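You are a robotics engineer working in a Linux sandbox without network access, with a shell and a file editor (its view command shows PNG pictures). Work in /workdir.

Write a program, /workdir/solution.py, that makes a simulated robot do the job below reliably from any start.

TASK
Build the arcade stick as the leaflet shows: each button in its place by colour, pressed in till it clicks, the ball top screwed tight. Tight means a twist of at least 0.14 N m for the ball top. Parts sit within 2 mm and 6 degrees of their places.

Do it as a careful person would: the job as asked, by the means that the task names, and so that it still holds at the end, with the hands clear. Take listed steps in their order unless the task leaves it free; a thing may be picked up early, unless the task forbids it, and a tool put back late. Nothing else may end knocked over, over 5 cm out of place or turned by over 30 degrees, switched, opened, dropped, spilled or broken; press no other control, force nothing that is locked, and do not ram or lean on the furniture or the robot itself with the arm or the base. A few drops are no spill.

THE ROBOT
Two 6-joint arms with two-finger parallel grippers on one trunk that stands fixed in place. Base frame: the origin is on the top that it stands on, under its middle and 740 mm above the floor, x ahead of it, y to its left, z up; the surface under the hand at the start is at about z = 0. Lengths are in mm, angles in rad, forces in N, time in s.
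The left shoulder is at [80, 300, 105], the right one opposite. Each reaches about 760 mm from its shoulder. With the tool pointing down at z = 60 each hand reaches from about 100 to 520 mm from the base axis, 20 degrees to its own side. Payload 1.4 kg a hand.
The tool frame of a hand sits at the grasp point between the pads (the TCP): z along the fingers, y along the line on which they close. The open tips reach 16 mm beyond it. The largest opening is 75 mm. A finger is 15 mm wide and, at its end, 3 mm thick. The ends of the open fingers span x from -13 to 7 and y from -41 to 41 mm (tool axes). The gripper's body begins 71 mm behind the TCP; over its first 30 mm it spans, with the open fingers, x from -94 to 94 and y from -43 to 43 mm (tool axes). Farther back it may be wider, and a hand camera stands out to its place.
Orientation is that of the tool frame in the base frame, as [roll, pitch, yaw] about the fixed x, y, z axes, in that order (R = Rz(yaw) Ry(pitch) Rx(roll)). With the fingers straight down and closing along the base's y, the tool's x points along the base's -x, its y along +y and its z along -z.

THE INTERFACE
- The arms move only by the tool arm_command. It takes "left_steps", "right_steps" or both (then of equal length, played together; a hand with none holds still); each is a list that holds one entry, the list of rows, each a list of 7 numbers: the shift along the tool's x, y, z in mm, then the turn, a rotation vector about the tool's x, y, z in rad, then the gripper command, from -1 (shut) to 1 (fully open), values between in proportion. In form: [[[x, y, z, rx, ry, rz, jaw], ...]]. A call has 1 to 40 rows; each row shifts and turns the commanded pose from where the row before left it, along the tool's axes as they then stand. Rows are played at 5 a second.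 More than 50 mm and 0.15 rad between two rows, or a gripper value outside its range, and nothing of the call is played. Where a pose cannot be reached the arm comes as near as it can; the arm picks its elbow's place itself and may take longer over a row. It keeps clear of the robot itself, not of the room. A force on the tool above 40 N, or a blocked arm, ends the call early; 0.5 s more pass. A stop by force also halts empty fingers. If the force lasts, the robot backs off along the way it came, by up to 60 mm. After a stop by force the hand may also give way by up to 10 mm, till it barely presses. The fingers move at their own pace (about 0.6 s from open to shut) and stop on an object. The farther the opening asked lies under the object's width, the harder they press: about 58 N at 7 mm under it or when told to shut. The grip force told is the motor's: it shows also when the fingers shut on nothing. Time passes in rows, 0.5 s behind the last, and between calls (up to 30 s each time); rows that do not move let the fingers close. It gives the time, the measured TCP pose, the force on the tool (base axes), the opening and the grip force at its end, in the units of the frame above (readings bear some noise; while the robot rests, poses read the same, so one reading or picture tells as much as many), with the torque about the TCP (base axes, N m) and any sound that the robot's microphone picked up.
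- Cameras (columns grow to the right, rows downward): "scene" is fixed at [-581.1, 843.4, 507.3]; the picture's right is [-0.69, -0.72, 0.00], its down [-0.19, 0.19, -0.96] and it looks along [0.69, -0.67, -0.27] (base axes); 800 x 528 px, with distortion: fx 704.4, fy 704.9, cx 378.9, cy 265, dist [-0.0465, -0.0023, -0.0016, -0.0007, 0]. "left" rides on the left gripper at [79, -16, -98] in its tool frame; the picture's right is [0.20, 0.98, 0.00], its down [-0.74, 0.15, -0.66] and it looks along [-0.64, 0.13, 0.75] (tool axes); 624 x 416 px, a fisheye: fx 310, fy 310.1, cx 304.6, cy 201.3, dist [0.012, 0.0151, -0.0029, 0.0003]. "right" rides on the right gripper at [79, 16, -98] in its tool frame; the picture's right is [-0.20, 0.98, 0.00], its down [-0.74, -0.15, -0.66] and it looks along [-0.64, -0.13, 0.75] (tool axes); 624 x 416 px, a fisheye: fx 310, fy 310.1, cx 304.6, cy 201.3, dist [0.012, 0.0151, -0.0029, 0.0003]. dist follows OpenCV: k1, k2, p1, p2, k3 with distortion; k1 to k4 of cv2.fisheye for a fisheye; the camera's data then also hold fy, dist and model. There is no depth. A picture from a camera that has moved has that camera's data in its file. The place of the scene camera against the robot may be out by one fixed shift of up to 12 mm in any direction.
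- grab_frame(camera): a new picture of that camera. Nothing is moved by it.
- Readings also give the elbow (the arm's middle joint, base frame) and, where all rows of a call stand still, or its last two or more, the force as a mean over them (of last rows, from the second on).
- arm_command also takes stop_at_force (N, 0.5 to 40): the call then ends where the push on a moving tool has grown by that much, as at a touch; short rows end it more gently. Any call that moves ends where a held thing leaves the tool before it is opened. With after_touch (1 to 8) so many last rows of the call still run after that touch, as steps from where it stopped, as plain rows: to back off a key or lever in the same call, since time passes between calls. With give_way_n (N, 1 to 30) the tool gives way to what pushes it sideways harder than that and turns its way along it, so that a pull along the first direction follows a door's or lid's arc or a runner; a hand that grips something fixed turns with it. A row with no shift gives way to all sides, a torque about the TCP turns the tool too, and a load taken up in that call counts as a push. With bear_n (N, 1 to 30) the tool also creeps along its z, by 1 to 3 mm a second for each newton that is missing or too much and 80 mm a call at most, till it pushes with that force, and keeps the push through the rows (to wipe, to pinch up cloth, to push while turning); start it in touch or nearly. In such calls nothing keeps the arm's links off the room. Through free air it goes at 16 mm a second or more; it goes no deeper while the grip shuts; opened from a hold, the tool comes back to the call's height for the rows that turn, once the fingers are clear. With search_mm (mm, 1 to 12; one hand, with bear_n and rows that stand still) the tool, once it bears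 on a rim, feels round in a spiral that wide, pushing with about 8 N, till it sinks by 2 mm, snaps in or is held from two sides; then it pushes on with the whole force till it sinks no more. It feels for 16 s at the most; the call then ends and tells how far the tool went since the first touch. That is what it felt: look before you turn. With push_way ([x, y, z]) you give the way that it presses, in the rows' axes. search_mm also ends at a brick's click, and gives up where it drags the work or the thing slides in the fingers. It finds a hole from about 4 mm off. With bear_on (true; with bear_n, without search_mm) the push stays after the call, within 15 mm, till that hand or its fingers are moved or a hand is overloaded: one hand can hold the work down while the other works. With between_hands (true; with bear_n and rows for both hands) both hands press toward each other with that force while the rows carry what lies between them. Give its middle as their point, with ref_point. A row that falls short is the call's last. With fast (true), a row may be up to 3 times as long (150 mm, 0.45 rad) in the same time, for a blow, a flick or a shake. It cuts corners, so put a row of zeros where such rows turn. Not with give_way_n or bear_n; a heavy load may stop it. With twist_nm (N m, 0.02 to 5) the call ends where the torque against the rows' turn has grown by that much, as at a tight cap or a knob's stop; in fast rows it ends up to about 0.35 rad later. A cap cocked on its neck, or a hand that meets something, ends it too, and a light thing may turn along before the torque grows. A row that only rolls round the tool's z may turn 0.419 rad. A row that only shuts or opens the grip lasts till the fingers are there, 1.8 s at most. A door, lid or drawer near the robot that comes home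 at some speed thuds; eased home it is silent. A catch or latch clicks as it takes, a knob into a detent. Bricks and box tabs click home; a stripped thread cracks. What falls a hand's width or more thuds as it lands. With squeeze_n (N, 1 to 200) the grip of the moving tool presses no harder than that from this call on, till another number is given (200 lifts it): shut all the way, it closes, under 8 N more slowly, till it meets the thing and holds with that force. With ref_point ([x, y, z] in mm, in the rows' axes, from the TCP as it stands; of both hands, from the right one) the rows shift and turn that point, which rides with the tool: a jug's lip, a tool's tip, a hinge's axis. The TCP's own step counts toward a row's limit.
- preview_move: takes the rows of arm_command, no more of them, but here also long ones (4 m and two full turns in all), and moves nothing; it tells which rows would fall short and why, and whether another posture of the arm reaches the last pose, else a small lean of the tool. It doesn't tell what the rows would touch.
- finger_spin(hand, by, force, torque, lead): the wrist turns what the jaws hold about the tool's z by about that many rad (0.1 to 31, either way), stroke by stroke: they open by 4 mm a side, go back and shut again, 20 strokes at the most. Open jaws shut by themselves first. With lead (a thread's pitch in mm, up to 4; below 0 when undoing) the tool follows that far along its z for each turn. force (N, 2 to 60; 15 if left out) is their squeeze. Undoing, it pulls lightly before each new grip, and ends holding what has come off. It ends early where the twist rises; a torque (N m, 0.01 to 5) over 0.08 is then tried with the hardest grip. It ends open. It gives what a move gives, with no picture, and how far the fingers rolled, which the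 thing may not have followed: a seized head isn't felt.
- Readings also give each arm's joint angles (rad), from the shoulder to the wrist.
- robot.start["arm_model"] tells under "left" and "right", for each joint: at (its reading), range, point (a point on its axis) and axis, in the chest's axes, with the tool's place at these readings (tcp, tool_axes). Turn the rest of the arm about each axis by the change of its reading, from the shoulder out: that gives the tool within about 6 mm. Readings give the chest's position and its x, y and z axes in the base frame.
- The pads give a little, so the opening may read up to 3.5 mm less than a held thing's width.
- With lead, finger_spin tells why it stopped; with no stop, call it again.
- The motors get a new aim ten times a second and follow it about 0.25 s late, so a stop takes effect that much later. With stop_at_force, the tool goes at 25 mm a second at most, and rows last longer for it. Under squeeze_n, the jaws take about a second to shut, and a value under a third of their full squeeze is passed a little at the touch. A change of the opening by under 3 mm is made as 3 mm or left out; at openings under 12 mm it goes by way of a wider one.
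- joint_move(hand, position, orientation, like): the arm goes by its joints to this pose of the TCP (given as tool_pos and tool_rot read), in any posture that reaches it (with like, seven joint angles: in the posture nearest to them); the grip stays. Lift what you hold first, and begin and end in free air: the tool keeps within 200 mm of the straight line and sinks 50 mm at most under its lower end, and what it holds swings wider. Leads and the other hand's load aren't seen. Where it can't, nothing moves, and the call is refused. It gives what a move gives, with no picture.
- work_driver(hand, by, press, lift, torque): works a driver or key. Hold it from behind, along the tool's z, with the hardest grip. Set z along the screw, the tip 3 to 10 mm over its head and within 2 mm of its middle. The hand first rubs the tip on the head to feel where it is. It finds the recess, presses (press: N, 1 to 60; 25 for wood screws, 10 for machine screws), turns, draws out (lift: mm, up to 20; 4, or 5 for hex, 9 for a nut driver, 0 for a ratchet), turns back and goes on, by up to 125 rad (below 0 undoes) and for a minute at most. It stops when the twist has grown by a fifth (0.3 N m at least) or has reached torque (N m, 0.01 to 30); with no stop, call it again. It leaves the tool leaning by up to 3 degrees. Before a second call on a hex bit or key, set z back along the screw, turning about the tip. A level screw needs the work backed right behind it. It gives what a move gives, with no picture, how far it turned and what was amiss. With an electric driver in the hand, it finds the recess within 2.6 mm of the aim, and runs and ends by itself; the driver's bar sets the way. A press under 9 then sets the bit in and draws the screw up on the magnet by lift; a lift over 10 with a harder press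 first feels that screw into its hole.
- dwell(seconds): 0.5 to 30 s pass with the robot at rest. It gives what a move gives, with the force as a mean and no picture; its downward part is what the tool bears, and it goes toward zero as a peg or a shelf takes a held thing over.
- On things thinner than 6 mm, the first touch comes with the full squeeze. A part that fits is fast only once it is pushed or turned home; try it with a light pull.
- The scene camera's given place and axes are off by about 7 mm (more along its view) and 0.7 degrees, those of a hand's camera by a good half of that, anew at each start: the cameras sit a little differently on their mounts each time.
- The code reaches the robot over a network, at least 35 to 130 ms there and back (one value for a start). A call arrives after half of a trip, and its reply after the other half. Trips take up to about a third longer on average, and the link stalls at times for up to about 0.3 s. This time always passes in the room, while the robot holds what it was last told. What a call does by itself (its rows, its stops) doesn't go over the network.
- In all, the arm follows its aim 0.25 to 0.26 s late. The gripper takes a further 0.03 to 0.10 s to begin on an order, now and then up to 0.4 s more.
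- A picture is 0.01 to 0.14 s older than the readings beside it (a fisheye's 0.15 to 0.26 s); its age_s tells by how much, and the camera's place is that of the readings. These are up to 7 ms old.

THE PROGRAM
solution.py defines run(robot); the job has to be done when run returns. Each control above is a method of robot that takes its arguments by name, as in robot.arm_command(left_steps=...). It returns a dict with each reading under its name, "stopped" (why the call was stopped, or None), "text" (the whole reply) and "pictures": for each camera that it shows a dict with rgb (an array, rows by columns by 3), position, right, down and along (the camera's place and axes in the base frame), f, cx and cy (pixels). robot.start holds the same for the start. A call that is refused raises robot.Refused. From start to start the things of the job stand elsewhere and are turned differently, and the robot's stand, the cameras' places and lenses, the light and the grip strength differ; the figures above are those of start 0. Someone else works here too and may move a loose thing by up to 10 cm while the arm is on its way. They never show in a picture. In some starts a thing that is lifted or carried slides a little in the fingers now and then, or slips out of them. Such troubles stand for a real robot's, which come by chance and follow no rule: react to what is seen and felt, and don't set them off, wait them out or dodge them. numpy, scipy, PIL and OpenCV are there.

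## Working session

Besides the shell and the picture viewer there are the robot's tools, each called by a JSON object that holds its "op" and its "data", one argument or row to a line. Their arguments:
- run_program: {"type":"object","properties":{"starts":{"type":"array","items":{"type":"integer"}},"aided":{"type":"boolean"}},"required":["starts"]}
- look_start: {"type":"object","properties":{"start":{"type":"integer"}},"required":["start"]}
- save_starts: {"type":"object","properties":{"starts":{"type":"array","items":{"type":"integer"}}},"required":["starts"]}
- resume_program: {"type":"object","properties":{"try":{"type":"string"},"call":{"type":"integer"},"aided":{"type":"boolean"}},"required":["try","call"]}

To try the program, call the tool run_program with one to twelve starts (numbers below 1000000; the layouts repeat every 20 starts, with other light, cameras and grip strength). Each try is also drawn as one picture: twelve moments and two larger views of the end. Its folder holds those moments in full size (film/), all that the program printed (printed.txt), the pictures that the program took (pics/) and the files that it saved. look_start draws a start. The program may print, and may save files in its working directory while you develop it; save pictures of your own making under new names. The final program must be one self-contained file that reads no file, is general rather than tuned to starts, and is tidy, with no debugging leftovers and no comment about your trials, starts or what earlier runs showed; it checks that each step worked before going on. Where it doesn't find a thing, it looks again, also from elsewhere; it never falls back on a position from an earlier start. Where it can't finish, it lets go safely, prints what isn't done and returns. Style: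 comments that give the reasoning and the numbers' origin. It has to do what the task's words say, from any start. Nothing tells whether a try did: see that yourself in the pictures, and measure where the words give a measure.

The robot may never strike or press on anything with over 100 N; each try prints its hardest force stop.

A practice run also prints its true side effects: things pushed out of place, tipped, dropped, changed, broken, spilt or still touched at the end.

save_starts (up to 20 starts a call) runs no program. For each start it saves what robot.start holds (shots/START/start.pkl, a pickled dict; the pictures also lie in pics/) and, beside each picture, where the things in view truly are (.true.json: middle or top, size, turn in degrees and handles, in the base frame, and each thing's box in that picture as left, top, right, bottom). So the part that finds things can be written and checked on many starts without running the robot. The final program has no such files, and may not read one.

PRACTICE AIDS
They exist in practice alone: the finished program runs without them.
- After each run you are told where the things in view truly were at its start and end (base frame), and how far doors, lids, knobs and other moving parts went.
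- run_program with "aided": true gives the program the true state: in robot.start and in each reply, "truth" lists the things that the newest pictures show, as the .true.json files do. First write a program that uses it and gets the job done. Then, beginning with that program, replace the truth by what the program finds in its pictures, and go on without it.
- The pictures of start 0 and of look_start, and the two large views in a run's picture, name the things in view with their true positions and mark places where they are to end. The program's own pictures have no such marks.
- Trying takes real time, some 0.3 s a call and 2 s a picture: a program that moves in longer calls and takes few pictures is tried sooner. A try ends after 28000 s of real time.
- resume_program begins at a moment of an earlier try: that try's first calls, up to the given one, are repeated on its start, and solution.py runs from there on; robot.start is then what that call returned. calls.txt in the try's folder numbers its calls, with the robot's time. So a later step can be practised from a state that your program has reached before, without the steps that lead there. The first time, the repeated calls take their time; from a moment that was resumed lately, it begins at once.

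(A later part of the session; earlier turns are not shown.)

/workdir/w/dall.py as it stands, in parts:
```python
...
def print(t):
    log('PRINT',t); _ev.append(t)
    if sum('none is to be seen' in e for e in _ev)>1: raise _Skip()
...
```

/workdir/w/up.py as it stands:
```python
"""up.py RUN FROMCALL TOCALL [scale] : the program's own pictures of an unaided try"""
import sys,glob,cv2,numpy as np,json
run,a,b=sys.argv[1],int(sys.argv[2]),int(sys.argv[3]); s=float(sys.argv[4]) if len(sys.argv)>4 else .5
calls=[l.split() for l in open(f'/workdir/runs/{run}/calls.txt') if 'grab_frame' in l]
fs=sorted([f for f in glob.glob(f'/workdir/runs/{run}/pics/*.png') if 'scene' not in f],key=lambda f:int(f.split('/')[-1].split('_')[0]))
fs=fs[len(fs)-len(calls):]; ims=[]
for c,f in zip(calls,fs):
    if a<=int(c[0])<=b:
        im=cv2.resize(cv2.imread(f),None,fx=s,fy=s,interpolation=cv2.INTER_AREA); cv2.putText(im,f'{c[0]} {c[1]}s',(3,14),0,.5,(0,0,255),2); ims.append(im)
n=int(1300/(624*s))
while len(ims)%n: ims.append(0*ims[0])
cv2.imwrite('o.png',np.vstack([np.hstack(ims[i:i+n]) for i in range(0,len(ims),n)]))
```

```bash
cd /workdir; cat src/70_hand.py
```

```text
# --------------------------------------------------------------------------------------------------
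# A hand at the bench: choosing its poses, moving clear of things, and steering what it holds by sight
# --------------------------------------------------------------------------------------------------
HOVER = 32.0           # over a grasp: the fingertips are then well above the tallest part
TRAVEL_HEIGHT = 145.0  # of the TCP: a button hanging 33 mm under it passes over the shaft
PARKING_TURN = 0.3     # outward; farther, and the right wrist comes near the wall
TOUCH = 5.0            # N; a part that slides in freely raises the force read by 3 N at most
SPARE_OPENING = 15.0   # the jaws open this much wider than the part that they are to take
TIP = np.array([-2.5, 0.0, 15.5])  # the middle of the fingertips in tool axes
TIP_CORNERS = np.array([[x, y, z] for x, z in ((-10, 13.3), (5.1, 16.3)) for y in (-1, 1)])

TURNS = np.array([frame(rot(heading * UP)) for heading in np.radians(np.arange(0, 360, 15))])
PITCHES = np.array([frame(rot(pitch * Y) @ DOWNWARD) for pitch in np.arange(-3.1, 3.15, 0.1)])
# Every way to hold a turned part, in its axes: the jaws close across its axis, at any turn and pitch.
HOLDS = (TURNS[:, None] @ PITCHES).reshape(-1, 4, 4)

# The washer's way past the sleeve's top: mm toward its low side, mm up, and how far it is swung back to level.
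# The sideways moves are longer than its play, since the wrist gives way by about 4 mm for each newton.
WASHER_WAY = ((1.2, 4.5, 0), (4, 3.5, 0), (4, 0, 0), (-5, 0, 0), (-5, -2, 0.4), (-2, -7, 0.4), (0, -9, 0.4))

# A grasp is `direct` if the part can go straight to its seat in it; a mere pinch has no `axis` for the part.
Plan = namedtuple("Plan", "cost hand part axis tool opening direct")


def carried(tools, points):
    """Where points given in tool axes are, at each of many tool poses."""
    return points @ np.swapaxes(tools[:, :3, :3], 1, 2) + tools[:, None, :3, 3]


def above_floor(tools, opening, height):
    """The tool poses, each raised as far as it takes for its fingertips to stay at this height or above."""
    lowest = carried(tools, TIP_CORNERS * [1, opening / 2, 1])[..., 2].min(1)
    tools = tools.copy()
    tools[:, 2, 3] += np.maximum(height - lowest, 0)
    return tools


def withdrawn(tool, length):
    """The pose from which the fingers come down on this one without moving across their pads."""
    return shifted(tool, length * unit(UP - tool[2, 1] * tool[:3, 1]))


def gripped(pose):
    """A part's pose in tool axes once the jaws have centred and squared it; its y is the tool's."""
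    axis = unit(pose[:3, 2] * [1, 0, 1])
    return frame(np.c_[np.cross(Y, axis), Y, axis], pose[:3, 3] * [1, 0, 1])


class Hand(Arm):
    """An arm that knows the bench and the part in its fingers."""

    def __init__(self, robot, name, bench):
        super().__init__(robot, name)
        self.bench = bench
        self.kind = None              # of the part in the fingers
        self.taken = self.held = None  # its pose in tool axes when it was gripped, and when it was last seen
        self.case_error = np.eye(4)   # how the case lay off its known pose when this hand last saw it
        self.failed = []              # poses that came to nothing
        self.parked = False

    # ---- choosing poses

    def clearance(self, tools, opening, skip=None):
        """How near the hand and its load come to anything, at each tool pose."""
        # Points on the fingers' edges (see FINGER), on the gripper's body round the roll axis, and on the camera.
        edges = (([6, 3.5, 15.5], [6, 8, -12], 4), ([6, 12, -23], [6, 27, -59], 4),
                 ([-10, 3.5, 15.5], [-67, 10, -53], 8), ([-12, 8, -12], [-30, 18, -56], 4))
        finger = np.vstack([np.linspace(*edge) for edge in edges]) + opening / 2 * Y
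        barrel = [52 * circle(10) - back * UP for back in (25, 50, 75, 100)]
        face = [share * (circle(int(20 * share)) * [60, 48, 0] - 10 * X) for share in (0.4, 0.6, 0.8, 1)]
        body = np.vstack(face + barrel) + [-44, 0, -71]
        camera = self.mount[:3, 3] + 22 * DIRECTIONS[::20]
        load = apply(self.held, self.kind.shape.rings(6)[[0, -1]]) if self.kind else []
        points = np.vstack([finger, finger * [1, -1, 1], body, camera, *load])
        placed = carried(tools, points)
        # The fingertips and the load are meant to come close to what is under them.
        grace = 12.0 * (norm(points[:, [0, 2]] - TIP[[0, 2]], axis=1) < 30)[:, None] * UP
        hand = np.minimum(self.bench.clearance(placed, skip), self.bench.headroom(placed + grace)).min(1)
        # The sideways wrist joint's motor does not roll with the hand; it stands out by 95 mm along its axis.
        motor = 60 * level(np.pi + self.solve(tools)[:, 5]) - WRIST_TO_TCP
        return np.minimum(hand, self.bench.clearance(carried(tools, motor[:, None]))[:, 0] - 40)

    def rate(self, tools, opening, skip, rise, least_clear=1.5):
        """A cost for working at each tool pose and up to `rise` above it; infinite where it cannot be done."""
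        room = np.minimum(self.room(tools), self.room(frame(place=rise * UP) @ tools))
        # A plan made with empty fingers keeps a reserve, for the part is never held quite as planned.
        least_room, least_clear = (0.0, -1) if self.kind else (0.05, least_clear)
        clear, reached = np.full(len(tools), -np.inf), room > least_room
        if reached.any():
            clear[reached] = self.clearance(tools[reached], opening, skip)
        # The wrist is soft: the fingers give way sideways under a push unless they are right below it.
        slant = norm((tools[:, :3, :3] @ unit(WRIST_TO_TCP))[:, :2], axis=1)
        # Beyond 12 mm from things and 0.2 rad from a joint's limit, the arm's errors no longer matter.
        cost = 4 * np.maximum(1 - clear / 12, 0) ** 2 + np.maximum(1 - room / 0.2, 0) ** 2 + 3 * slant ** 2
        cost += 0.1 * self.solve(tools)[:, 5] ** 2
        for pose in self.failed:
            cost += 3 * self.alike(tools, pose, 25, 0.45)
        return np.where(clear > least_clear, cost, np.inf)

    @staticmethod
    def alike(tools, pose, distance, angle):
        return ((norm(tools[..., :3, 3] - pose[:3, 3], axis=-1) < distance)
                & (np.sum(tools[..., :3, :3] * pose[:3, :3], (-2, -1)) > 1 + 2 * np.cos(angle)))

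    def eyes(self, tools):
        return (tools @ self.mount)[..., :3, 3]

    def poising(self, place, opening, part=None):
        """The cost and the tool pose for holding the fingertips at a place, with a good view of the part if any."""
        tools = frame(place=place) @ HOLDS[HOLDS[:, 2, 2] < -0.7] @ frame(place=-TIP)
        cost = self.rate(tools, opening, place, 8) + 0.1 * ~self.alike(tools, self.tool, 60, 0.15)
        if part:
            cost += 3 * self.bench.poorly_seen(part, self.eyes(tools)) + 6 * self.bench.hidden(part, self.eyes(tools))
        return cost.min(), tools[cost.argmin()]

    def placing(self, kind, held, seat):
        """The cost and the tool pose for offering a part, held so, to its seat on the case."""
        foot = apply(self.bench.case.pose @ self.case_error, seat)
        tools = frame(place=foot) @ TURNS @ kind.offered @ inv(held)
        cost = self.rate(tools, 2 * kind.shape.radius + 8, foot, 12)
        rise = unit(apply(tools[0], self.mount[:3, 3]) - foot)[2]
        cost += (1 - rise) ** 2 if rise > 0.3 else np.inf  # the camera has to look down on the panel
        cost += 4 * max(tools[0, 2, 2] + 0.45, 0)  # fingers that lie nearly level give way under a push
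        if kind is DUST_WASHER:  # it ends level, half way down the shaft
            cost += self.rate(frame(place=foot - 20 * UP) @ TURNS @ inv(held), 2 * WASHER.radius + 8, foot, 28)
        if kind is BALL_TOP:  # it has to be turned there, by 30 degrees either way at least
            cost = np.mean([np.roll(cost, k) for k in range(-2, 3)], 0)
        return cost.min(), tools[cost.argmin()]

    def plan(self, part, seat, loyalty):
        """The best way to take a part: so that it can go straight to its seat, or else just to move it.

        A grasp other than the one that the hand stands over has to be better by `loyalty`.
        """
        shape, axis = part.kind.shape, part.pose[:3, 2]
        opening, lying = 2 * shape.radius + SPARE_OPENING, part.lying
        # For a low part the tips feel for the ground, whose height the arm knows to 2 mm only.
        ground = self.bench.floor(part.place)
        lowest = ground + np.clip(part.floor + shape.foot_depth(axis) - ground - 8, -2.5, 2.5)
        rolled = shape is BALL and axis[2] < 0.99  # it has to settle on its flat before its axis can be trusted
        best, placings = Plan(np.inf, self, part, axis, None, opening, False), {}
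        for axis in (axis, -axis) if shape is SLEEVE and lying else (axis,):  # the sleeve's ends are alike
            pose = frame(tilt_to(axis) @ rot(lying * np.arctan2(axis[1], axis[0]) * UP), part.place)
            # The jaws square a lying button or sleeve that they meet a little askew.
            grips = [frame(rot(skew * UP) @ pose[:3, :3], apply(pose, shape.grip * UP))
                     for skew in ((0, 0.25, -0.25) if lying and shape is not BALL else (0,))]
            tools = np.vstack([grip @ HOLDS @ frame(place=shape.overlap * UP - TIP) for grip in grips])
            tools = tools[(tools[:, 2, 2] < -0.55) & (np.abs(tools[:, 2, 1]) < (0.1 if lying else 0.4))]
            tools = above_floor(tools, opening, lowest)
            costs = self.rate(tools, opening, part.place, HOVER)
            costs += 5 * tools[:, 2, 1] ** 2 + 40 * (tools[:, :3, 1] @ axis) ** 2
            costs += 3 * self.bench.hidden(part, self.eyes(tools) + HOVER / 2 * UP)
            costs += loyalty * ~self.alike(tools, self.tool, 60, 0.09 * max(loyalty, 1) ** 0.5)
            for k in np.argsort(costs):
                if costs[k] >= best.cost:
                    break
                held = gripped(inv(tools[k]) @ pose)
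                pitch = round(np.arctan2(held[0, 2], held[2, 2]), 2)
                if pitch not in placings:
                    placings[pitch] = np.inf if rolled else 1.5 * self.placing(part.kind, held, seat)[0]
                # Setting it down to take it anew is a detour, the longer the less upright it gets on the way.
                # To be tipped onto its side, an upside-down part has to be taken at a good slant.
                detour = 7 + 2 * held[2, 2] + (not lying) * 3 + 8 * max(held[2, 2] - 0.7, 0)
                cost = costs[k] + min(placings[pitch], detour)
                if cost < best.cost:
                    best = Plan(cost, self, part, axis, tools[k], opening, placings[pitch] < detour)
        return best

    def plan_pinch(self, part, loyalty):
        """The last resort for a part that has rolled against something: any grasp that just gets round it."""
        shape = part.kind.shape
        axis = UP if shape is BALL else part.pose[:3, 2]
        opening = max(2 * shape.radius, shape.height * norm(axis[:2])) + 9
        middle = frame(rot(np.arctan2(axis[1], axis[0]) * UP), part.place)
        holds = middle @ HOLDS[HOLDS[:, 2, 2] < -0.6]
        tools = np.vstack([holds @ frame(rot(roll * X)) @ frame(place=[aside, 0, 5] - TIP)
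                           for roll in (-0.25, 0, 0.25) for aside in (-4, 4)])
        along = np.abs(tools[:, :3, 1] @ axis)
        tools = above_floor(tools[(along < 0.3) | (along > 0.95)], opening, part.floor - 2.5 * (shape is WASHER))
        costs = self.rate(tools, opening, part.place, HOVER, -2) + 5 * tools[:, 2, 1] ** 2
        costs += loyalty * ~self.alike(tools, self.tool, 60, 0.09 * max(loyalty, 1) ** 0.5)
        return Plan(20 + costs.min(), self, part, None, tools[costs.argmin()], opening, False)

    # ---- moving

    def lifted(self, tool):
        """The posture over a pose at travelling height, leaning outward as far as the wrist's range demands."""
        across, place = level(self.solve(tool)[0] + np.pi / 2), np.r_[tool[:2, 3], max(tool[2, 3], TRAVEL_HEIGHT)]
        leaning = [frame(rot(-lean * across) @ tool[:3, :3], place) for lean in np.arange(0, 1.2, 0.05)]
        return max(map(self.motors_for, leaning), key=lambda motors: min(self.slack(motors), 0.08))

    @staticmethod
    def folded(turn):
        """A posture with the hand drawn in and 250 mm up, above everything but the leaflet."""
        return np.array([turn, 0.0, 1.3, 1.45, 0.0, 0.0])

    def route(self, end):
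        """Postures that lead up and over to a high one: straight, or drawn in if something is in the way."""
        start = self.lifted(self.tool)
        if self.bench.table is None:  # nothing is known yet, and the hands are where they started
            return [start, self.folded(start[0]), end]
        inward = [self.folded(self.side * min(self.side * motors[0], PARKING_TURN)) for motors in (start, end)]
        tried = []
        for route in ([start, end], [start, self.folded(start[0]), self.folded(end[0]), end], [start, *inward, end]):
            passed = [self.true_tool(motors) for a, b in zip(route, route[1:]) for motors in np.linspace(a, b, 20)]
            clear = self.clearance(np.array(passed), max(self.jaw, self.opening))
            if clear.min() > min(14, clear[0] - 2, clear[-1] - 2):
                return route
            tried.append((clear.min(), route))
        return max(tried, key=lambda entry: entry[0])[1]

    def travel(self, tool):
        """Go to a tool pose: up and over, unless it is about right above or below."""
        near = self.alike(frame(tool[:3, :3], np.r_[tool[:2, 3], self.tool[2, 3]]), self.tool, 12, 0.25)
        self.parked = False
        self.settle(tool, [] if near else self.route(self.lifted(tool)))

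    def park(self):
        """Wait to the side, out of the other arm's way."""
        if not self.parked:
            self.play(self.spaced(self.route(self.folded(PARKING_TURN * self.side))))
            self.parked = True

    def survey(self, turns, nod=0.0):
        """Views straight down from 300 mm, as the arm swings from the middle of the table to its own side."""
        for turn in turns:
            posture = np.r_[turn * self.side, 0.08 - nod / 2, 1.35 + 1.5 * nod, 1.48, np.r_[0.35, -1.4] * self.side]
            if self.tool[2, 3] < 180:
                self.play(self.spaced(self.route(self.folded(posture[0]))))
            self.jaw, self.parked = 0, False  # shut fingers hide less
            self.play(self.spaced([posture] * 3))
            self.take_reading()
            yield self.look()

    # ---- holding and steering

    def come_down(self, tool):
        """Lower the open fingers to a grasp in stages, so that one that lands on something does not press hard."""
        top, idle = self.tool, self.push
        for rest, most in ((14, 2 * TOUCH), (7, 2 * TOUCH), (0, 5 * TOUCH)):  # the tips may end on the ground
            self.slide(withdrawn(tool, rest), 8)
            if self.push - idle > most:
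                self.slide(top)
                raise Trouble("the hand rests on something")

    def pick_up(self, kind, pose):
        """Shut the jaws on a part that lies at this pose in tool axes, and lift it."""
        low, wide = self.tool, self.jaw
        self.kind, self.held = kind, gripped(pose)
        try:
            self.set_jaw(0, kind.squeeze)
            self.check_grip()
            self.slide(shifted(low, HOVER * UP))
            self.check_grip()
        except Trouble:  # a poor hold would not last the way, so the part goes back where it lay
            if self.loaded:
                self.slide(low)
            self.release(wide - self.opening)
            self.slide(withdrawn(low, HOVER))
            raise
        # The pads may have pushed it along the floor. That is the one way left open, since one picture tells
        # little along the line of sight, unless the part is wide and plain enough for its size to tell.
        lying = abs((self.tool @ pose)[2, 2]) < 0.7
        way = X + UP if kind in (DUST_WASHER, BALL_TOP) else UP if lying else X
        self.taken = self.held
        self.taken = self.held = self.find_held(self.look(), way, differing)

    def pinch(self, part):
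        """Lift a part anyhow. It is counted as upright, and so it will be set down again just as it lies."""
        upright = frame(place=np.r_[part.place[:2], part.floor + part.kind.shape.height / 2])
        self.kind, self.held = part.kind, gripped(inv(self.tool) @ upright)
        self.set_jaw(0, 20)
        if not self.loaded:
            self.release(SPARE_OPENING)
        self.slide(shifted(self.tool, HOVER * UP))
        if not self.loaded:
            raise Trouble("the jaws are empty")

    def find_held(self, view, way, contrast=None):
        """The held part's pose in tool axes, if it has moved mainly this way (in its own axes) since it was taken."""
        starts = [np.r_[shift * unit(way), 0, 0, 0] for shift in (-8, -4, 4, 8)]
        if self.kind is DUST_WASHER:
            starts += [np.r_[0, 0, 0, swing * Y] for swing in (-0.6, -0.3, 0.3, 0.6)]
        spread = np.maximum(3 * way, 0.25)
        return outline_fit(view, self.kind, self.taken, spread, (5, 4, 3, 2, 2), contrast, starts).held

    @property
    def loaded(self):
        return bool(self.kind) and self.opening > self.kind.shape.radius and self.reading("grasp_force") > 5

    def check_grip(self):
        """The jaws have to stand at the part's width."""
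        # The pads give by up to 3.5 mm, and a button held by its body is 3 mm thinner than its flange.
        if not -5 < self.opening - 2 * self.kind.shape.radius < 2:
            raise Trouble(f"the jaws stand at {self.opening:.0f} mm")

    def release(self, spare):
        self.set_jaw(self.opening + spare)
        self.kind = self.held = None

    def find_case(self, view):
        """The case's pose as it appears to this hand here, the arm's errors included."""
        case, hidden = self.bench.case, finger_mask(view)
        if self.kind:
            hidden |= silhouette(view, apply(view.tool @ self.held, 1.15 * self.kind.shape.rings(16)))
        fit = case.follow(view, case.pose @ self.case_error, 0.003, hidden) or case.search(view)
        if not fit:
            self.failed.append(self.tool)
            raise Trouble("the panel is not to be seen")
        error = step_between(case.pose, fit.case) * [1, 1, 1, 0, 0, 1]
        if norm(error[:2]) > 20:  # several times what a calibrated arm errs by
            case.pose = case.pose @ twist(error * [1, 1, 0, 0, 0, 1])
            raise Trouble("the case has been moved")
        self.case_error = twist(error)
        return fit.case

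    def locate(self):
        """From a new picture: the case's pose, and the held part's pose in case axes."""
        self.check_grip()
        view = self.look()
        # Its weight or a touch may have slid it down or up between the pads.
        end_on = abs(unit(apply(inv(self.taken), self.mount[:3, 3]))[2]) > 0.85  # then that cannot be seen
        way = X + UP if self.kind is DUST_WASHER else X if end_on else UP
        self.held = self.find_held(view, way)
        case = self.find_case(view)
        return case, inv(case) @ view.tool @ self.held

    def foot(self):
        """Where a new picture shows the held part's foot, in case axes."""
        return apply(self.locate()[1], self.kind.shape.foot)

    def steer(self, spot, tolerance):
        """Set the held part as it is to be offered, its foot at a spot in case axes; returns where the foot is."""
        for attempt in range(8):
            if self.push > 3 * TOUCH:
                self.failed.append(self.tool)
                raise Trouble("the hand rests on something")
            case, part = self.locate()
            foot = apply(part, self.kind.shape.foot)
            if attempt == 7 or attempt and norm((foot - spot) * [1, 1, 0.3]) < tolerance * (1 + 0.15 * attempt):
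                return foot
            move = frame(tilt_to((part @ inv(self.kind.offered))[:3, 2]).T, spot) @ frame(place=-foot)
            self.settle(case @ move @ inv(case) @ self.tool)

    def lower(self, drops, sway=0.0):
        """Go down by each of these lengths in turn, as long as nothing bears the held part; tells if all went."""
        idle = self.push
        for k, drop in enumerate(drops):
            self.slide(shifted(self.tool, -drop * UP), *((0.6, sway) if k and sway else (2.5,)))
            if self.push - idle > TOUCH:
                return False
        return True

    def lower_onto_thread(self, drop):
        """The ball's bore takes 4 mm of the shaft before the thread bears it; tells if it sank that far."""
        self.lower([drop + 4.5])
        return self.foot()[2] < SHAFT_HEIGHT - 2.5

    def offer(self, seat, enters, spacing):
        """Steer the held part over its seat and lower it by `enters`, which tells whether it went in.

        The picture tells least along the camera's line of sight. A part that stands on the rim is at a known
        height, which settles that; if it still does not go in, places `spacing` mm apart are tried round it.
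        """
        along = unit((inv(self.bench.case.pose) @ self.tool)[:3, 0] * [1, 1, 0])
        around = ((0, 0), (0, 0), (1, 0), (-1, 0), (0, 1), (0, -1), (2, 0), (-2, 0))
        for attempt, (ahead, aside) in enumerate(around, 1):
            foot = self.steer(seat + 5 * UP + spacing * (ahead * along + aside * np.cross(UP, along)), spacing / 3)
            top = self.tool
            if enters(foot[2] - seat[2]):
                return
            sunk = seat[2] - self.foot()[2] - 0.5
            if sunk > 5:  # it is in, and has only rubbed on the way
                return
            sight, most = unit(self.held[:3, 3] - self.mount[:3, 3]), 5 / attempt ** 2
            self.taken = shifted(self.held, sight * np.clip(sunk, -most, most) / (self.tool[2, :3] @ sight))
            self.slide(top)
            self.settle(top)
        raise Misfit("it does not go into its place")

    def work_over(self, seat, ledge):
        """Lower the tipped washer over the shaft's end, and past the sleeve's top at the height `ledge`.

        Its hole is only 1.5 mm wider than the sleeve, too little for the arm. So its low side is brought down
        well clear of the sleeve and then drawn against it, which centres the hole.
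        """
        for height in ledge - np.array([0.3, 1.8, -1, 0.3]):
            foot = self.steer(seat + 7 * UP, 0.8)
            top, idle, washer = self.tool, self.push, self.tool @ self.held
            downhill = unit(washer[:3, 2] * [1, 1, 0])
            pivot = apply(washer, WASHER.foot - WASHER.window * X)
            for out, up, swing in WASHER_WAY:
                shift = out * downhill + (height + up - foot[2]) * UP
                self.slide(frame(rot(swing * np.cross(downhill, UP)), pivot + shift) @ shifted(top, -pivot), 3)
                if self.push - idle > TOUCH and not swing:
                    break
            if self.foot()[2] < ledge - 6:
                return
            self.slide(shifted(self.tool, (top[2, 3] - self.tool[2, 3]) * UP), 4)
            if angle_between(self.taken[:3, 2], self.held[:3, 2]) > 0.3:
                raise Trouble("it has swung round in the fingers")
            self.settle(top)
        raise Misfit("it does not pass the sleeve")

    def wind_back(self, arc, squeeze):
        """Swing the open jaws back to the first of an arc's postures, and grip."""
        self.play(self.spaced(arc[np.argmin(norm(arc - self.aim, axis=1))::-1], 45))
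        self.take_reading()  # the hand creeps off by up to a millimetre with each stroke
        self.play([arc[0]])
        self.set_jaw(0, squeeze)

    def run_down(self, arc):
        """Turn what is between the jaws through an arc; tells whether a rising twist ended that early."""
        self.wind_back(arc, 35)  # the pads then bear 0.4 N m before they slip and walk off
        stopped = self.send(arc, twist_nm=0.2)
        self.set_jaw(2 * BALL.radius + SPARE_OPENING)
        return bool(stopped)

    def tighten(self, arc, torque):
        """Turn on in small steps till the twist reads this much at rest; tells whether it came to that."""
        self.wind_back(arc, 200)
        # Steps of 0.02 rad: against the thread's end the wrist winds up by about 0.2 N m with each.
        for motors in np.linspace(arc[:-1], arc[1:], 6, endpoint=False, axis=1).reshape(-1, 6)[1:]:
            self.play([motors])
            tight = self.reading("moment")[2] >= torque
            if tight:
                break
        self.set_jaw(2 * BALL.radius + SPARE_OPENING)
        return tight
```

View /workdir/runs/030_start712314/film.png

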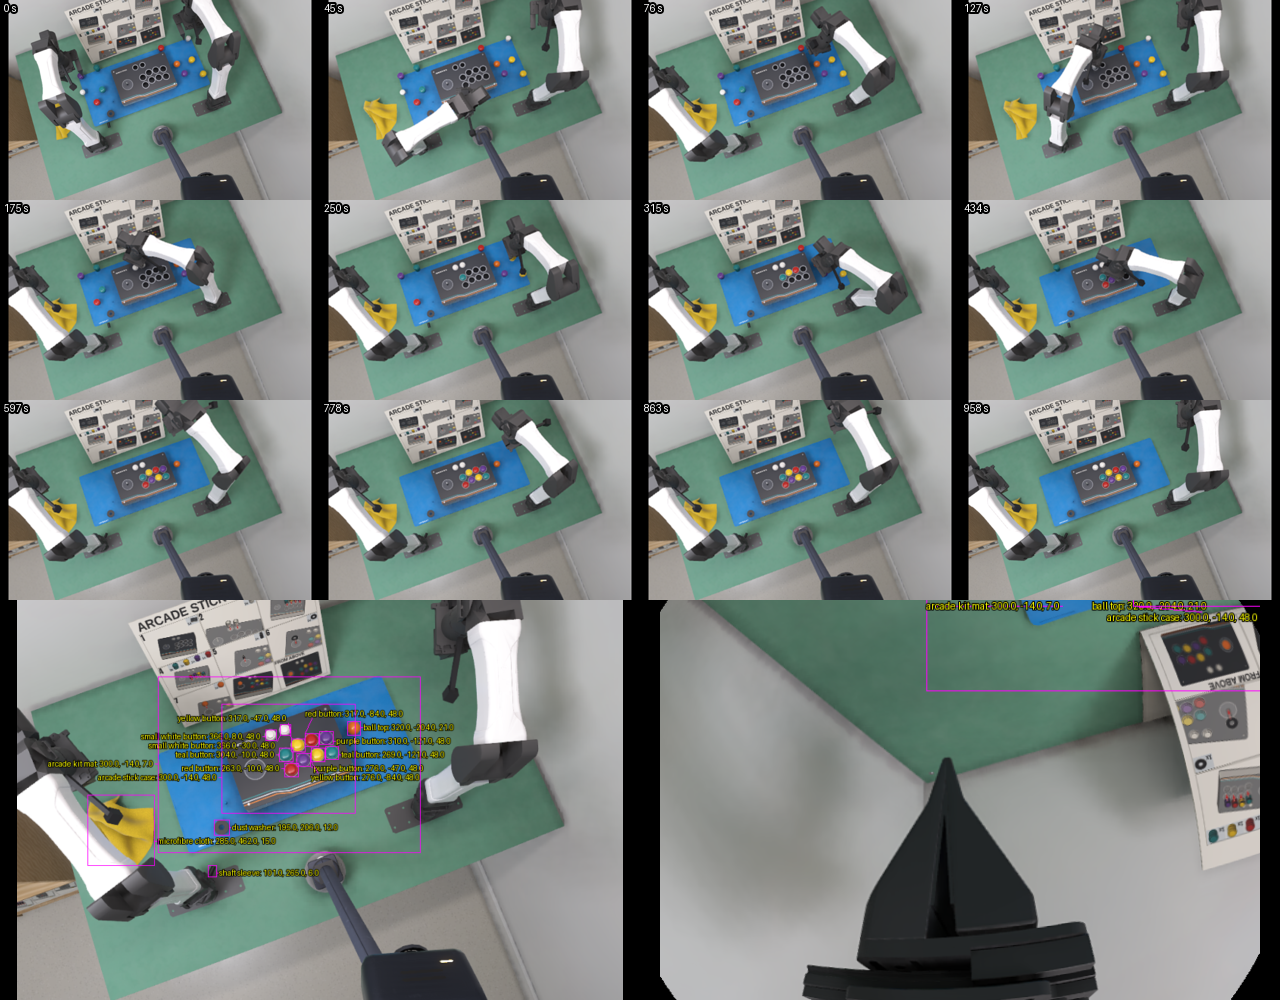

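```bash
cd /workdir; awk '$1>=300 && $1<=400' runs/030_start712314/calls.txt | cut -c1-110
```

```text
300 461.3 s arm_command
301 462.9 s arm_command
302 462.9 s grab_frame
303 468.0 s arm_command
304 468.0 s grab_frame
305 470.1 s arm_command
306 470.2 s grab_frame
307 472.1 s arm_command
308 473.4 s arm_command
309 474.4 s arm_command
310 475.5 s arm_command
311 479.0 s arm_command
312 479.1 s grab_frame
313 481.2 s arm_command
314 481.3 s grab_frame
315 482.9 s arm_command
316 484.0 s arm_command
317 487.7 s arm_command
318 487.7 s grab_frame
319 493.4 s arm_command
320 493.4 s grab_frame
321 497.3 s arm_command
322 501.1 s arm_command
323 501.1 s grab_frame
324 503.2 s arm_command
325 503.3 s grab_frame
326 505.1 s arm_command
327 505.1 s grab_frame
328 506.9 s arm_command
329 507.0 s grab_frame
330 508.6 s arm_command
331 508.7 s grab_frame
332 510.6 s arm_command
333 510.7 s grab_frame
334 514.6 s arm_command
335 520.9 s arm_command
336 521.0 s grab_frame
337 522.9 s arm_command
338 522.9 s grab_frame
339 525.0 s arm_command
340 525.0 s grab_frame
341 526.7 s arm_command
342 526.8 s grab_frame
343 528.4 s arm_command
344 528.5 s grab_frame
345 530.3 s arm_command
346 530.4 s grab_frame
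347 534.8 s arm_command
348 534.8 s grab_frame
349 536.7 s arm_command
350 536.8 s grab_frame
351 538.7 s arm_command
352 538.8 s grab_frame
353 540.9 s arm_command
354 541.0 s grab_frame
355 542.8 s arm_command
356 542.8 s grab_frame
357 545.2 s arm_command
358 545.2 s grab_frame
359 549.3 s arm_command
360 556.3 s arm_command
361 556.3 s grab_frame
362 558.3 s arm_command
363 558.4 s grab_frame
364 560.5 s arm_command
365 560.5 s grab_frame
366 562.2 s arm_command
367 562.2 s grab_frame
368 563.9 s arm_command
369 563.9 s grab_frame
370 565.8 s arm_command
371 565.8 s grab_frame
372 570.0 s arm_command
373 570.0 s grab_frame
374 572.3 s arm_command
375 572.3 s grab_frame
376 575.0 s arm_command
377 575.0 s grab_frame
378 577.0 s arm_command
379 577.0 s grab_frame
380 578.9 s arm_command
381 579.0 s grab_frame
382 580.8 s arm_command
383 580.9 s grab_frame
384 584.5 s arm_command
385 590.9 s arm_command
386 590.9 s grab_frame
387 592.9 s arm_command
388 592.9 s grab_frame
389 595.1 s arm_command
390 595.1 s grab_frame
391 597.0 s arm_command
392 597.0 s grab_frame
393 598.9 s arm_command
394 598.9 s grab_frame
395 600.8 s arm_command
396 600.8 s grab_frame
397 605.3 s arm_command
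398 605.4 s grab_frame
399 607.1 s arm_command
400 607.2 s grab_frame
```

```bash
cd /workdir/w; python3 up.py 030_start712314 318 384 0.4
```

```text
(no output)
```

View /workdir/w/o.png

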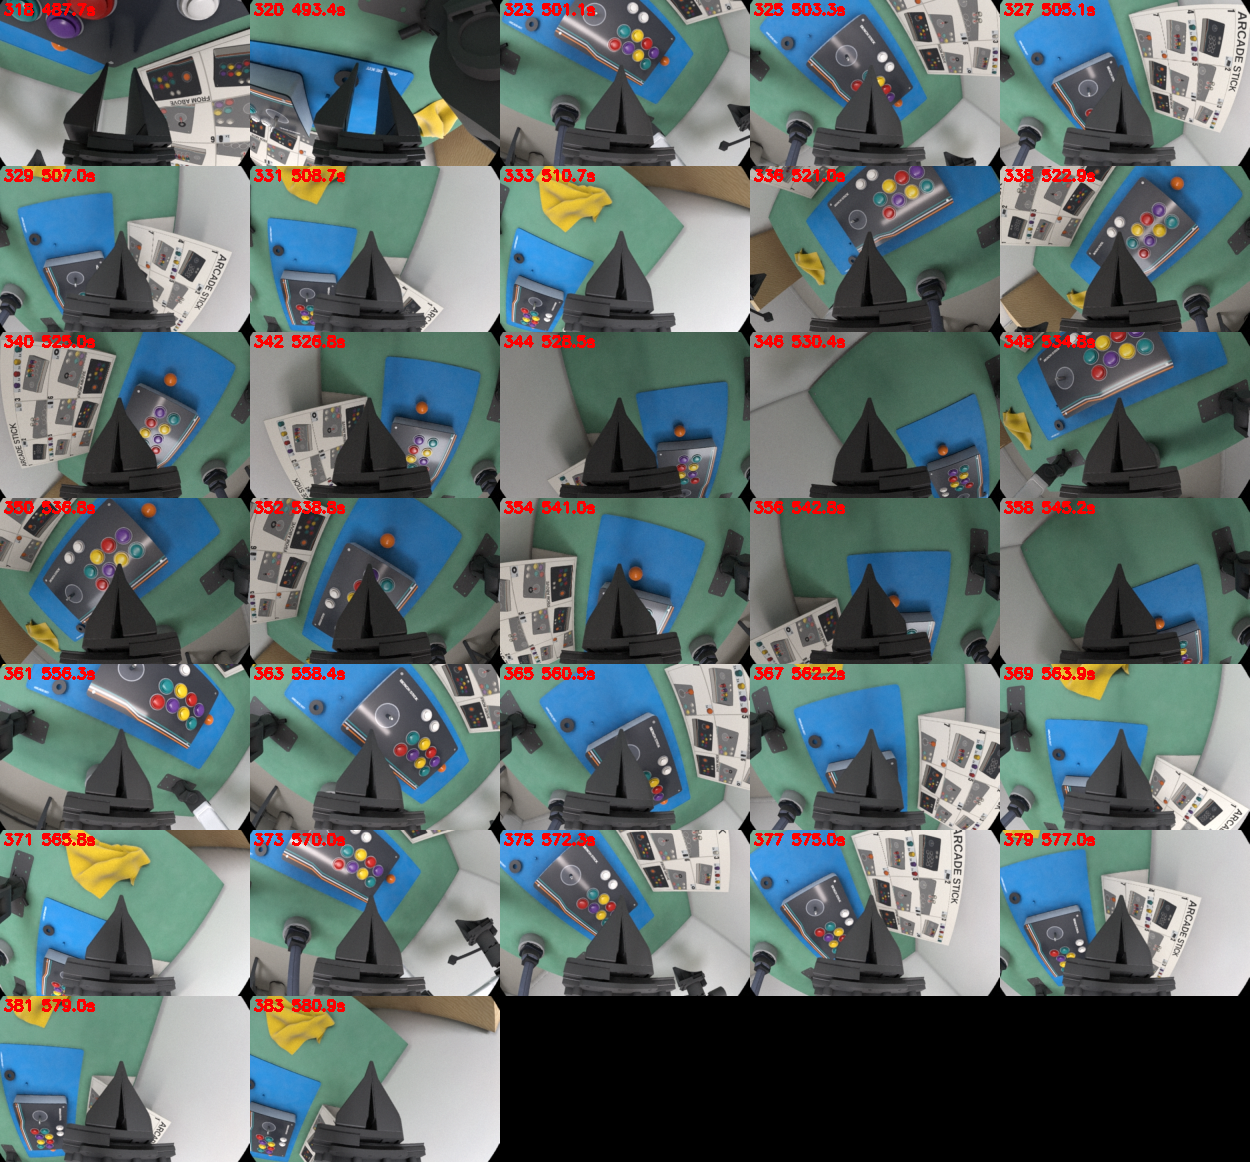

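```bash
cd /workdir/w; cat uv.py; python3 - <<'E'
import glob,cv2,numpy as np
run='030_start712314'
calls=[l.split() for l in open(f'/workdir/runs/{run}/calls.txt') if 'grab_frame' in l]
fs=sorted([f for f in glob.glob(f'/workdir/runs/{run}/pics/*.png') if 'scene' not in f],key=lambda f:int(f.split('/')[-1].split('_')[0]))
fs=fs[len(fs)-len(calls):]
d={int(c[0]):f for c,f in zip(calls,fs)}
ims=[]
for c in (318,320,361,365):
    im=cv2.imread(d[c]); im=np.uint8(255*(im/255.)**0.6); cv2.putText(im,str(c),(3,14),0,.5,(0,0,255),2); ims.append(im); print(d[c])
cv2.imwrite('o2.png',np.vstack([np.hstack(ims[:2]),np.hstack(ims[2:])]))
E
```

```text
import glob,json,numpy as np,cv2,types
from lib import *
np.set_printoptions(precision=2,suppress=True,linewidth=200)
def files(run):
    calls=[l.split() for l in open(f'/workdir/runs/{run}/calls.txt') if 'grab_frame' in l]
    fs=sorted([f for f in glob.glob(f'/workdir/runs/{run}/pics/*.png') if 'scene' not in f],key=lambda f:int(f.split('/')[-1].split('_')[0]))
    return dict(zip([int(c[0]) for c in calls],fs[len(fs)-len(calls):]))
def pic(f):
    j=json.load(open(f[:-3]+'json')); j['rgb']=cv2.imread(f)[:,:,::-1]
    return j,frame(Rotation.from_matrix(np.array([j['right'],j['down'],j['along']]).T).as_matrix(),j['position'])
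def mount(run,h):
    s=1 if h=='left' else -1
    M=frame(Rotation.from_matrix(np.array([[s*0.20,0.98,0],[-0.74,s*0.15,-0.66],[-0.64,s*0.13,0.75]]).T).as_matrix(),[79,-16*s,-98])
    a=types.SimpleNamespace(given_mount=M,mount=M,mount_match=0); Arm.find_mount(a,View(pic(f'/workdir/runs/{run}/pics/000_{h}.png')[0],75.)); return M,a.mount
/workdir/runs/030_start712314/pics/358_left.png
/workdir/runs/030_start712314/pics/360_left.png
/workdir/runs/030_start712314/pics/403_left.png
/workdir/runs/030_start712314/pics/407_left.png
```

View /workdir/w/o2.png

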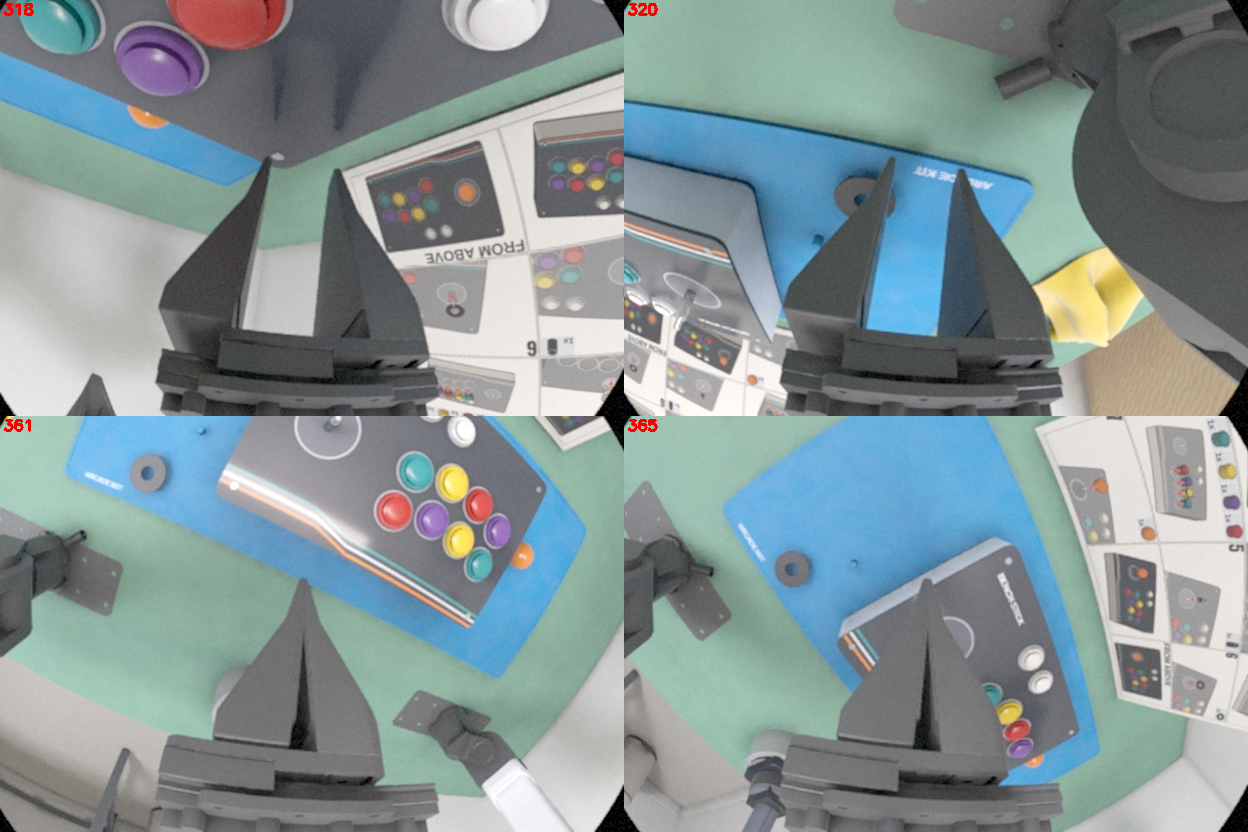

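```bash
cd /workdir; cp solution.py /tmp/solution_030.py; rm -rf /tmp/src_030; cp -r src /tmp/src_030; cat src/30_arm.py; cat build.py
```

```text
# --------------------------------------------------------------------------------------------------
# The arm
# --------------------------------------------------------------------------------------------------
# Link sizes, reduced from robot.start["arm_model"]: a turning base, three pitch joints in one plane,
# a sideways wrist joint, and the roll, whose axis passes 44 mm in front of the TCP.
SHOULDER_OUT, UPPER_ARM, FOREARM, FOREARM_CRANK, WRIST_DROP = 20.0, 264.0, 252.2, 0.2402, 74.0
WRIST_TO_TCP = np.array([44.0, 0.0, 166.3])
FULL_OPENING = 75.0

# Corners of one finger in tool axes (y from its pad), triangulated from the hand cameras: the outer
# side from root to tip, the two ends of the tip, and the root of the sloping front edge.
FINGER = np.array([[5.5, 27.1, -58.6], [5.4, 7.6, -11.7], [5.1, 2.7, 16.3], [5.1, -0.5, 14.5],
                   [-10.1, -0.3, 11.6], [-67.0, 3.4, -52.6]])


class Trouble(Exception):
    """A step did not work; the text says what was seen or felt."""


class Misfit(Trouble):
    """A part did not go into its place."""


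class Missing(Trouble):
    """No part of the kind that is needed can be found and taken."""


class Arm:
    """One arm. Its motors' angles are read; its links lie off them by offsets and sag that are fitted here."""

    def __init__(self, robot, name):
        self.robot, self.name, self.reply = robot, name, robot.start
        self.side = 1 if name == "left" else -1
        model = robot.start["arm_model"][name]
        self.base = np.array(model["point"][0]) * [1, 1, 0] + [0, 0, robot.start["chest position"][2]]
        limits = np.array(model["range"], float)[[0, 1, 3, 4, 5, 6]]
        limits[0] = np.sort(-self.side * limits[0])
        limits[2, 0] = FOREARM_CRANK + 0.35  # the elbow keeps off its stretched posture
        limits[4] -= np.pi / 2
        self.limits = limits
        picture = robot.start["pictures"][name]
        axes = Rotation.from_matrix(np.transpose([picture[k] for k in ("right", "down", "along")])).as_matrix()
        self.given_mount = inv(self.read_tool()) @ frame(axes, picture["position"])
        self.mount, self.mount_match = self.given_mount, 0.0  # the camera in tool axes, and how well that fits
        self.errors = np.zeros(18)  # joint offsets, sag per N m, and the shift and tilt of the arm's foot
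        self.cast = np.ones(3)      # how much too strong the camera shows red, green and blue
        self.aim = self.read()      # where the motors are taken to be
        self.lead = np.zeros(6)     # how far their command runs ahead of that, to make up for friction
        self.jaw = FULL_OPENING
        self.snaps = 0              # how many have been heard during this arm's moves

    # ---- kinematics

    def chain(self, q):
        """The tool's pose, and each joint's axis and a point on it."""
        out, across = level(q[0]), level(q[0] + np.pi / 2)
        points = [self.base, self.base + SHOULDER_OUT * out]
        for length, lean in ((UPPER_ARM, q[1]), (FOREARM, q[1] + q[2] - FOREARM_CRANK), (WRIST_DROP, sum(q[1:4]))):
            points.append(points[-1] + length * (np.sin(lean) * out + np.cos(lean) * UP))
        wrist = rot(q[0] * UP) @ rot((sum(q[1:4]) - np.pi) * Y) @ rot(q[4] * X)
        tool = wrist @ rot(q[5] * UP) @ DOWNWARD
        axes = [UP, across, across, across, wrist[:, 0], wrist[:, 2]]
        return frame(tool, points[-1] + tool @ WRIST_TO_TCP), np.array(axes), np.array(points + points[-1:])

    def solve(self, tools):
        """The joint angles for tool poses, elbow up; the elbow is stretched for those too far away."""
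        axes = tools[..., :3, :3]
        x, y, z = np.moveaxis(tools[..., :3, 3] - axes @ WRIST_TO_TCP - self.base, -1, 0)
        turn = np.arctan2(y, x)
        m = np.stack([level(turn), level(turn + np.pi / 2), 0 * level(turn) + UP], -2) @ axes @ DOWNWARD
        pitch = np.arctan2(m[..., 0, 2], m[..., 2, 2])
        out, up = np.hypot(x, y) - SHOULDER_OUT + WRIST_DROP * np.sin(pitch), z + WRIST_DROP * np.cos(pitch)
        cosine = (out ** 2 + up ** 2 - UPPER_ARM ** 2 - FOREARM ** 2) / (2 * UPPER_ARM * FOREARM)
        bend = np.arccos(np.clip(cosine, -1, 1))
        shoulder = np.arctan2(out, up) - np.arctan2(FOREARM * np.sin(bend), UPPER_ARM + FOREARM * np.cos(bend))
        elbow = bend + FOREARM_CRANK
        return np.stack([turn, shoulder, elbow, np.pi + pitch - shoulder - elbow,
                         -np.arcsin(np.clip(m[..., 1, 2], -1, 1)), np.arctan2(m[..., 1, 0], m[..., 1, 1])], -1)

    def weight_torques(self, q):
        """N m that the arm's own weight puts on the joints. Rough masses do: the sag is fitted."""
        tool, axes, points = self.chain(q)
        centres = np.array([(points[1] + points[2]) / 2, (points[2] + points[3]) / 2, points[4],
                            apply(tool, [-44, 0, -130]), apply(tool, [-35, 0, -80])])
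        weights = np.array([14.5, 9.5, 4.5, 4.0, 7.0]) * (np.arange(5) >= np.arange(6)[:, None] - 1)
        levers = weights @ centres - weights.sum(1)[:, None] * points
        return (axes[:, 1] * levers[:, 0] - axes[:, 0] * levers[:, 1]) / 1000

    def stand(self, errors):
        """The move that takes the whole arm from where it should stand to where it does."""
        return frame(place=self.base) @ twist(errors[12:]) @ frame(place=-self.base)

    def true_tool(self, motors, errors=None):
        errors = self.errors if errors is None else errors
        links = motors + errors[:6] + errors[6:12] * self.weight_torques(motors)
        return self.stand(errors) @ self.chain(links)[0]

    def motors_for(self, tool):
        links = self.solve(inv(self.stand(self.errors)) @ tool)
        motors = links - self.errors[:6]
        return motors - self.errors[6:12] * self.weight_torques(motors)

    def slack(self, motors):
        """How far the nearest joint is from its limit."""
        return np.minimum(motors - self.limits[:, 0], self.limits[:, 1] - motors).min(-1)

    def room(self, tools):
        """The slack at many tool poses at once, the sag left out."""
        return self.slack(self.solve(inv(self.stand(self.errors)) @ tools) - self.errors[:6])

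    # ---- readings

    def reading(self, key):
        return np.array(self.reply[f"{self.name}_{key}"], float)

    def read_tool(self):
        return frame(Rotation.from_euler("xyz", self.reading("tool_rot")).as_matrix(), self.reading("tool_pos"))

    def read(self):
        return self.solve(self.read_tool())

    @property
    def tool(self):
        return self.true_tool(self.aim)

    @property
    def opening(self):
        return float(self.reading("gripper_width"))

    @property
    def push(self):
        """The upward force on the tool, give or take 2 N of the joints' friction."""
        return self.reading("wrist_force")[2]

    def look(self):
        picture = self.robot.grab_frame(camera=self.name)["pictures"][self.name]
        return View(picture, self.opening, self.cast).place(self.true_tool(self.read()), self.mount)

    def find_mount(self, view):
        """The camera sits some mm off its given place; the outline of the open fingers tells where."""
        points, tangents, facing = [], [], []
        for sign in (1, -1):
            corners = (FINGER + view.opening / 2 * Y) * [1, sign, 1]
            sides = [sign * Y, sign * Y, UP, -sign * Y, -sign * Y]
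            for a, b, count, side in zip(corners, corners[1:], (12, 10, 2, 4, 14), sides):
                for share in np.linspace(0.12, 0.88, count) if count > 2 else (0.4, 0.6):
                    points.append(a + share * (b - a))
                    tangents.append(unit(b - a))
                    facing.append(side)
        edges = np.array(points), np.array(tangents), np.array(facing), brighter
        guess = inv(self.given_mount)
        for shift in 7 * DIRECTIONS[::15]:  # from a single start, the fit may catch on lines behind the fingers
            fit = Fit(view, lambda _: edges, guess, [8] * 3 + [0.01] * 3, (14, 10, 6, 4, 2, 2), shifted(guess, shift))
            if fit.share > self.mount_match:
                self.mount, self.mount_match = inv(fit.pose), fit.share

    # ---- motion

    def send(self, path, **options):
        """Play one row for each set of motor angles; returns why that ended early, or None."""
        commands = [self.aim + self.lead, *np.clip(np.array(path) + self.lead, *self.limits.T)]
        poses = [self.chain(q)[0] for q in commands]
        jaw = 2 * self.jaw / FULL_OPENING - 1
        rows = [[*map(float, step_between(a, b)), jaw] for a, b in zip(poses, poses[1:])]
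        self.reply = self.robot.arm_command(**{f"{self.name}_steps": [rows]}, **options)
        self.snaps += "snap" in self.reply["text"] or "click" in self.reply["text"]
        reason = self.reply["stopped"] or ("out of reach" if "out of reach" in self.reply["text"] else None)
        self.aim, self.lead = (self.read(), np.zeros(6)) if reason else (commands[-1] - self.lead, self.lead)
        return reason

    def play(self, path, **options):
        """Follow a path of any length. An arm that is stopped on it backs off along the way it came."""
        trail = np.array([self.aim, *path])
        for first in range(0, len(path), 40):
            reason = self.send(path[first:first + 40], **options)
            if reason:
                if "left the tool" in reason:  # the jaws would go on to shut on whatever is near
                    self.jaw = 50
                    self.send([self.aim])
                reached = np.argmin(norm(trail[:first + 41] - self.aim, axis=1))
                self.send(self.spaced(trail[max(reached - 2, 0):max(reached, 1)][::-1]))
                raise Trouble(f"the {self.name} arm stopped: {reason}")

    def spaced(self, postures, pace=36.0):
        """Rows through the postures, straight in joint space, with at most `pace` mm of travel in each."""
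        path, last = [], self.aim
        for q in postures:
            if self.slack(q) < -0.05:
                raise Trouble(f"a pose is out of the {self.name} arm's reach")
            poses = [self.chain(last + share * (q - last))[0] for share in np.linspace(0, 1, 5)]
            steps = np.array([step_between(a, b) for a, b in zip(poses, poses[1:])])
            # A turn counts as its arc at 330 mm, the ratio of a row's limits (50 mm, 0.15 rad).
            length = 4 * max(norm(steps[:, :3], axis=1).max(), 330 * norm(steps[:, 3:], axis=1).max())
            count = int(length / pace) + 1
            path += [last + (q - last) * (k + 1) / count for k in range(count)]
            last = q
        return path

    def slide(self, tool, pace=10.0, sway=0.0):
        """Go straight to a tool pose at `pace` mm a row, swaying on the way by up to `sway` mm.

        The sway runs mostly along the pads, the way in which the hand's camera judges places worst.
        """
        start = self.tool
        step = step_between(start, tool)
        count = int(max(norm(step[:3]), 330 * norm(step[3:])) / pace) + 1
        shortfall = self.aim - self.motors_for(start)
        oval = sway * np.c_[np.cross(start[:3, 1], UP), 0.35 * start[:3, 1], UP]
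        path = [self.motors_for(shifted(start @ twist(share * step), np.sin(np.pi * share) * oval @ level(0.75 * k)))
                + shortfall for k, share in enumerate(np.linspace(0, 1, count + 1)[1:])]
        if min(map(self.slack, path)) < -0.03:
            raise Trouble(f"a line leaves the {self.name} arm's reach")
        self.play(path + path[-1:])  # a row more, since pictures are a fifth of a second old

    def settle(self, tool, route=()):
        """Come down on a pose with every joint turning the way it turns in a further descent.

        Friction and play leave each joint up to 0.01 rad behind its command. Ending every approach
        alike makes that lag repeat, so what one picture shows can be corrected by the next approach.
        """
        goal = self.motors_for(tool)
        back = goal - self.motors_for(shifted(tool, -8 * UP))
        back[[0, 4, 5]] = 0.014, -0.024, 0.024
        back[1:4] = np.sign(back[1:4]) * np.maximum(np.abs(back[1:4]), [0.012, 0.016, 0.022])
        away = np.clip(goal + back, *self.limits.T)
        self.play(self.spaced([*route, away]) + [goal + (away - goal) * share for share in (1, 0.6, 0.3, 0.12, 0, 0)])
        self.take_reading()

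    def take_reading(self):
        """Take the motors to be where they read; what they lag behind their command counts as its lead."""
        self.aim, self.lead = self.read(), self.aim + self.lead - self.read()
        if np.abs(self.lead).max() > 0.035:  # more than friction explains: the robot has set the command anew
            self.lead = np.zeros(6)

    def set_jaw(self, opening, squeeze=200):
        self.jaw = float(np.clip(opening, 0, FULL_OPENING))
        self.play([self.aim], squeeze_n=squeeze)
import glob,sys
src='\n\n'.join(open(f).read() for f in sorted(glob.glob('/workdir/src/[0-9]*.py')))
open('/workdir/w/lib.py','w').write(src)
if len(sys.argv)>1:
    extra='' if sys.argv[1]=='final' else '\n\n'+open('/workdir/w/devhook.py').read()+''.join('\n\n'+open(f'/workdir/w/{a}.py').read() for a in sys.argv[1:])
    open('/workdir/solution.py','w').write(src+extra)
```

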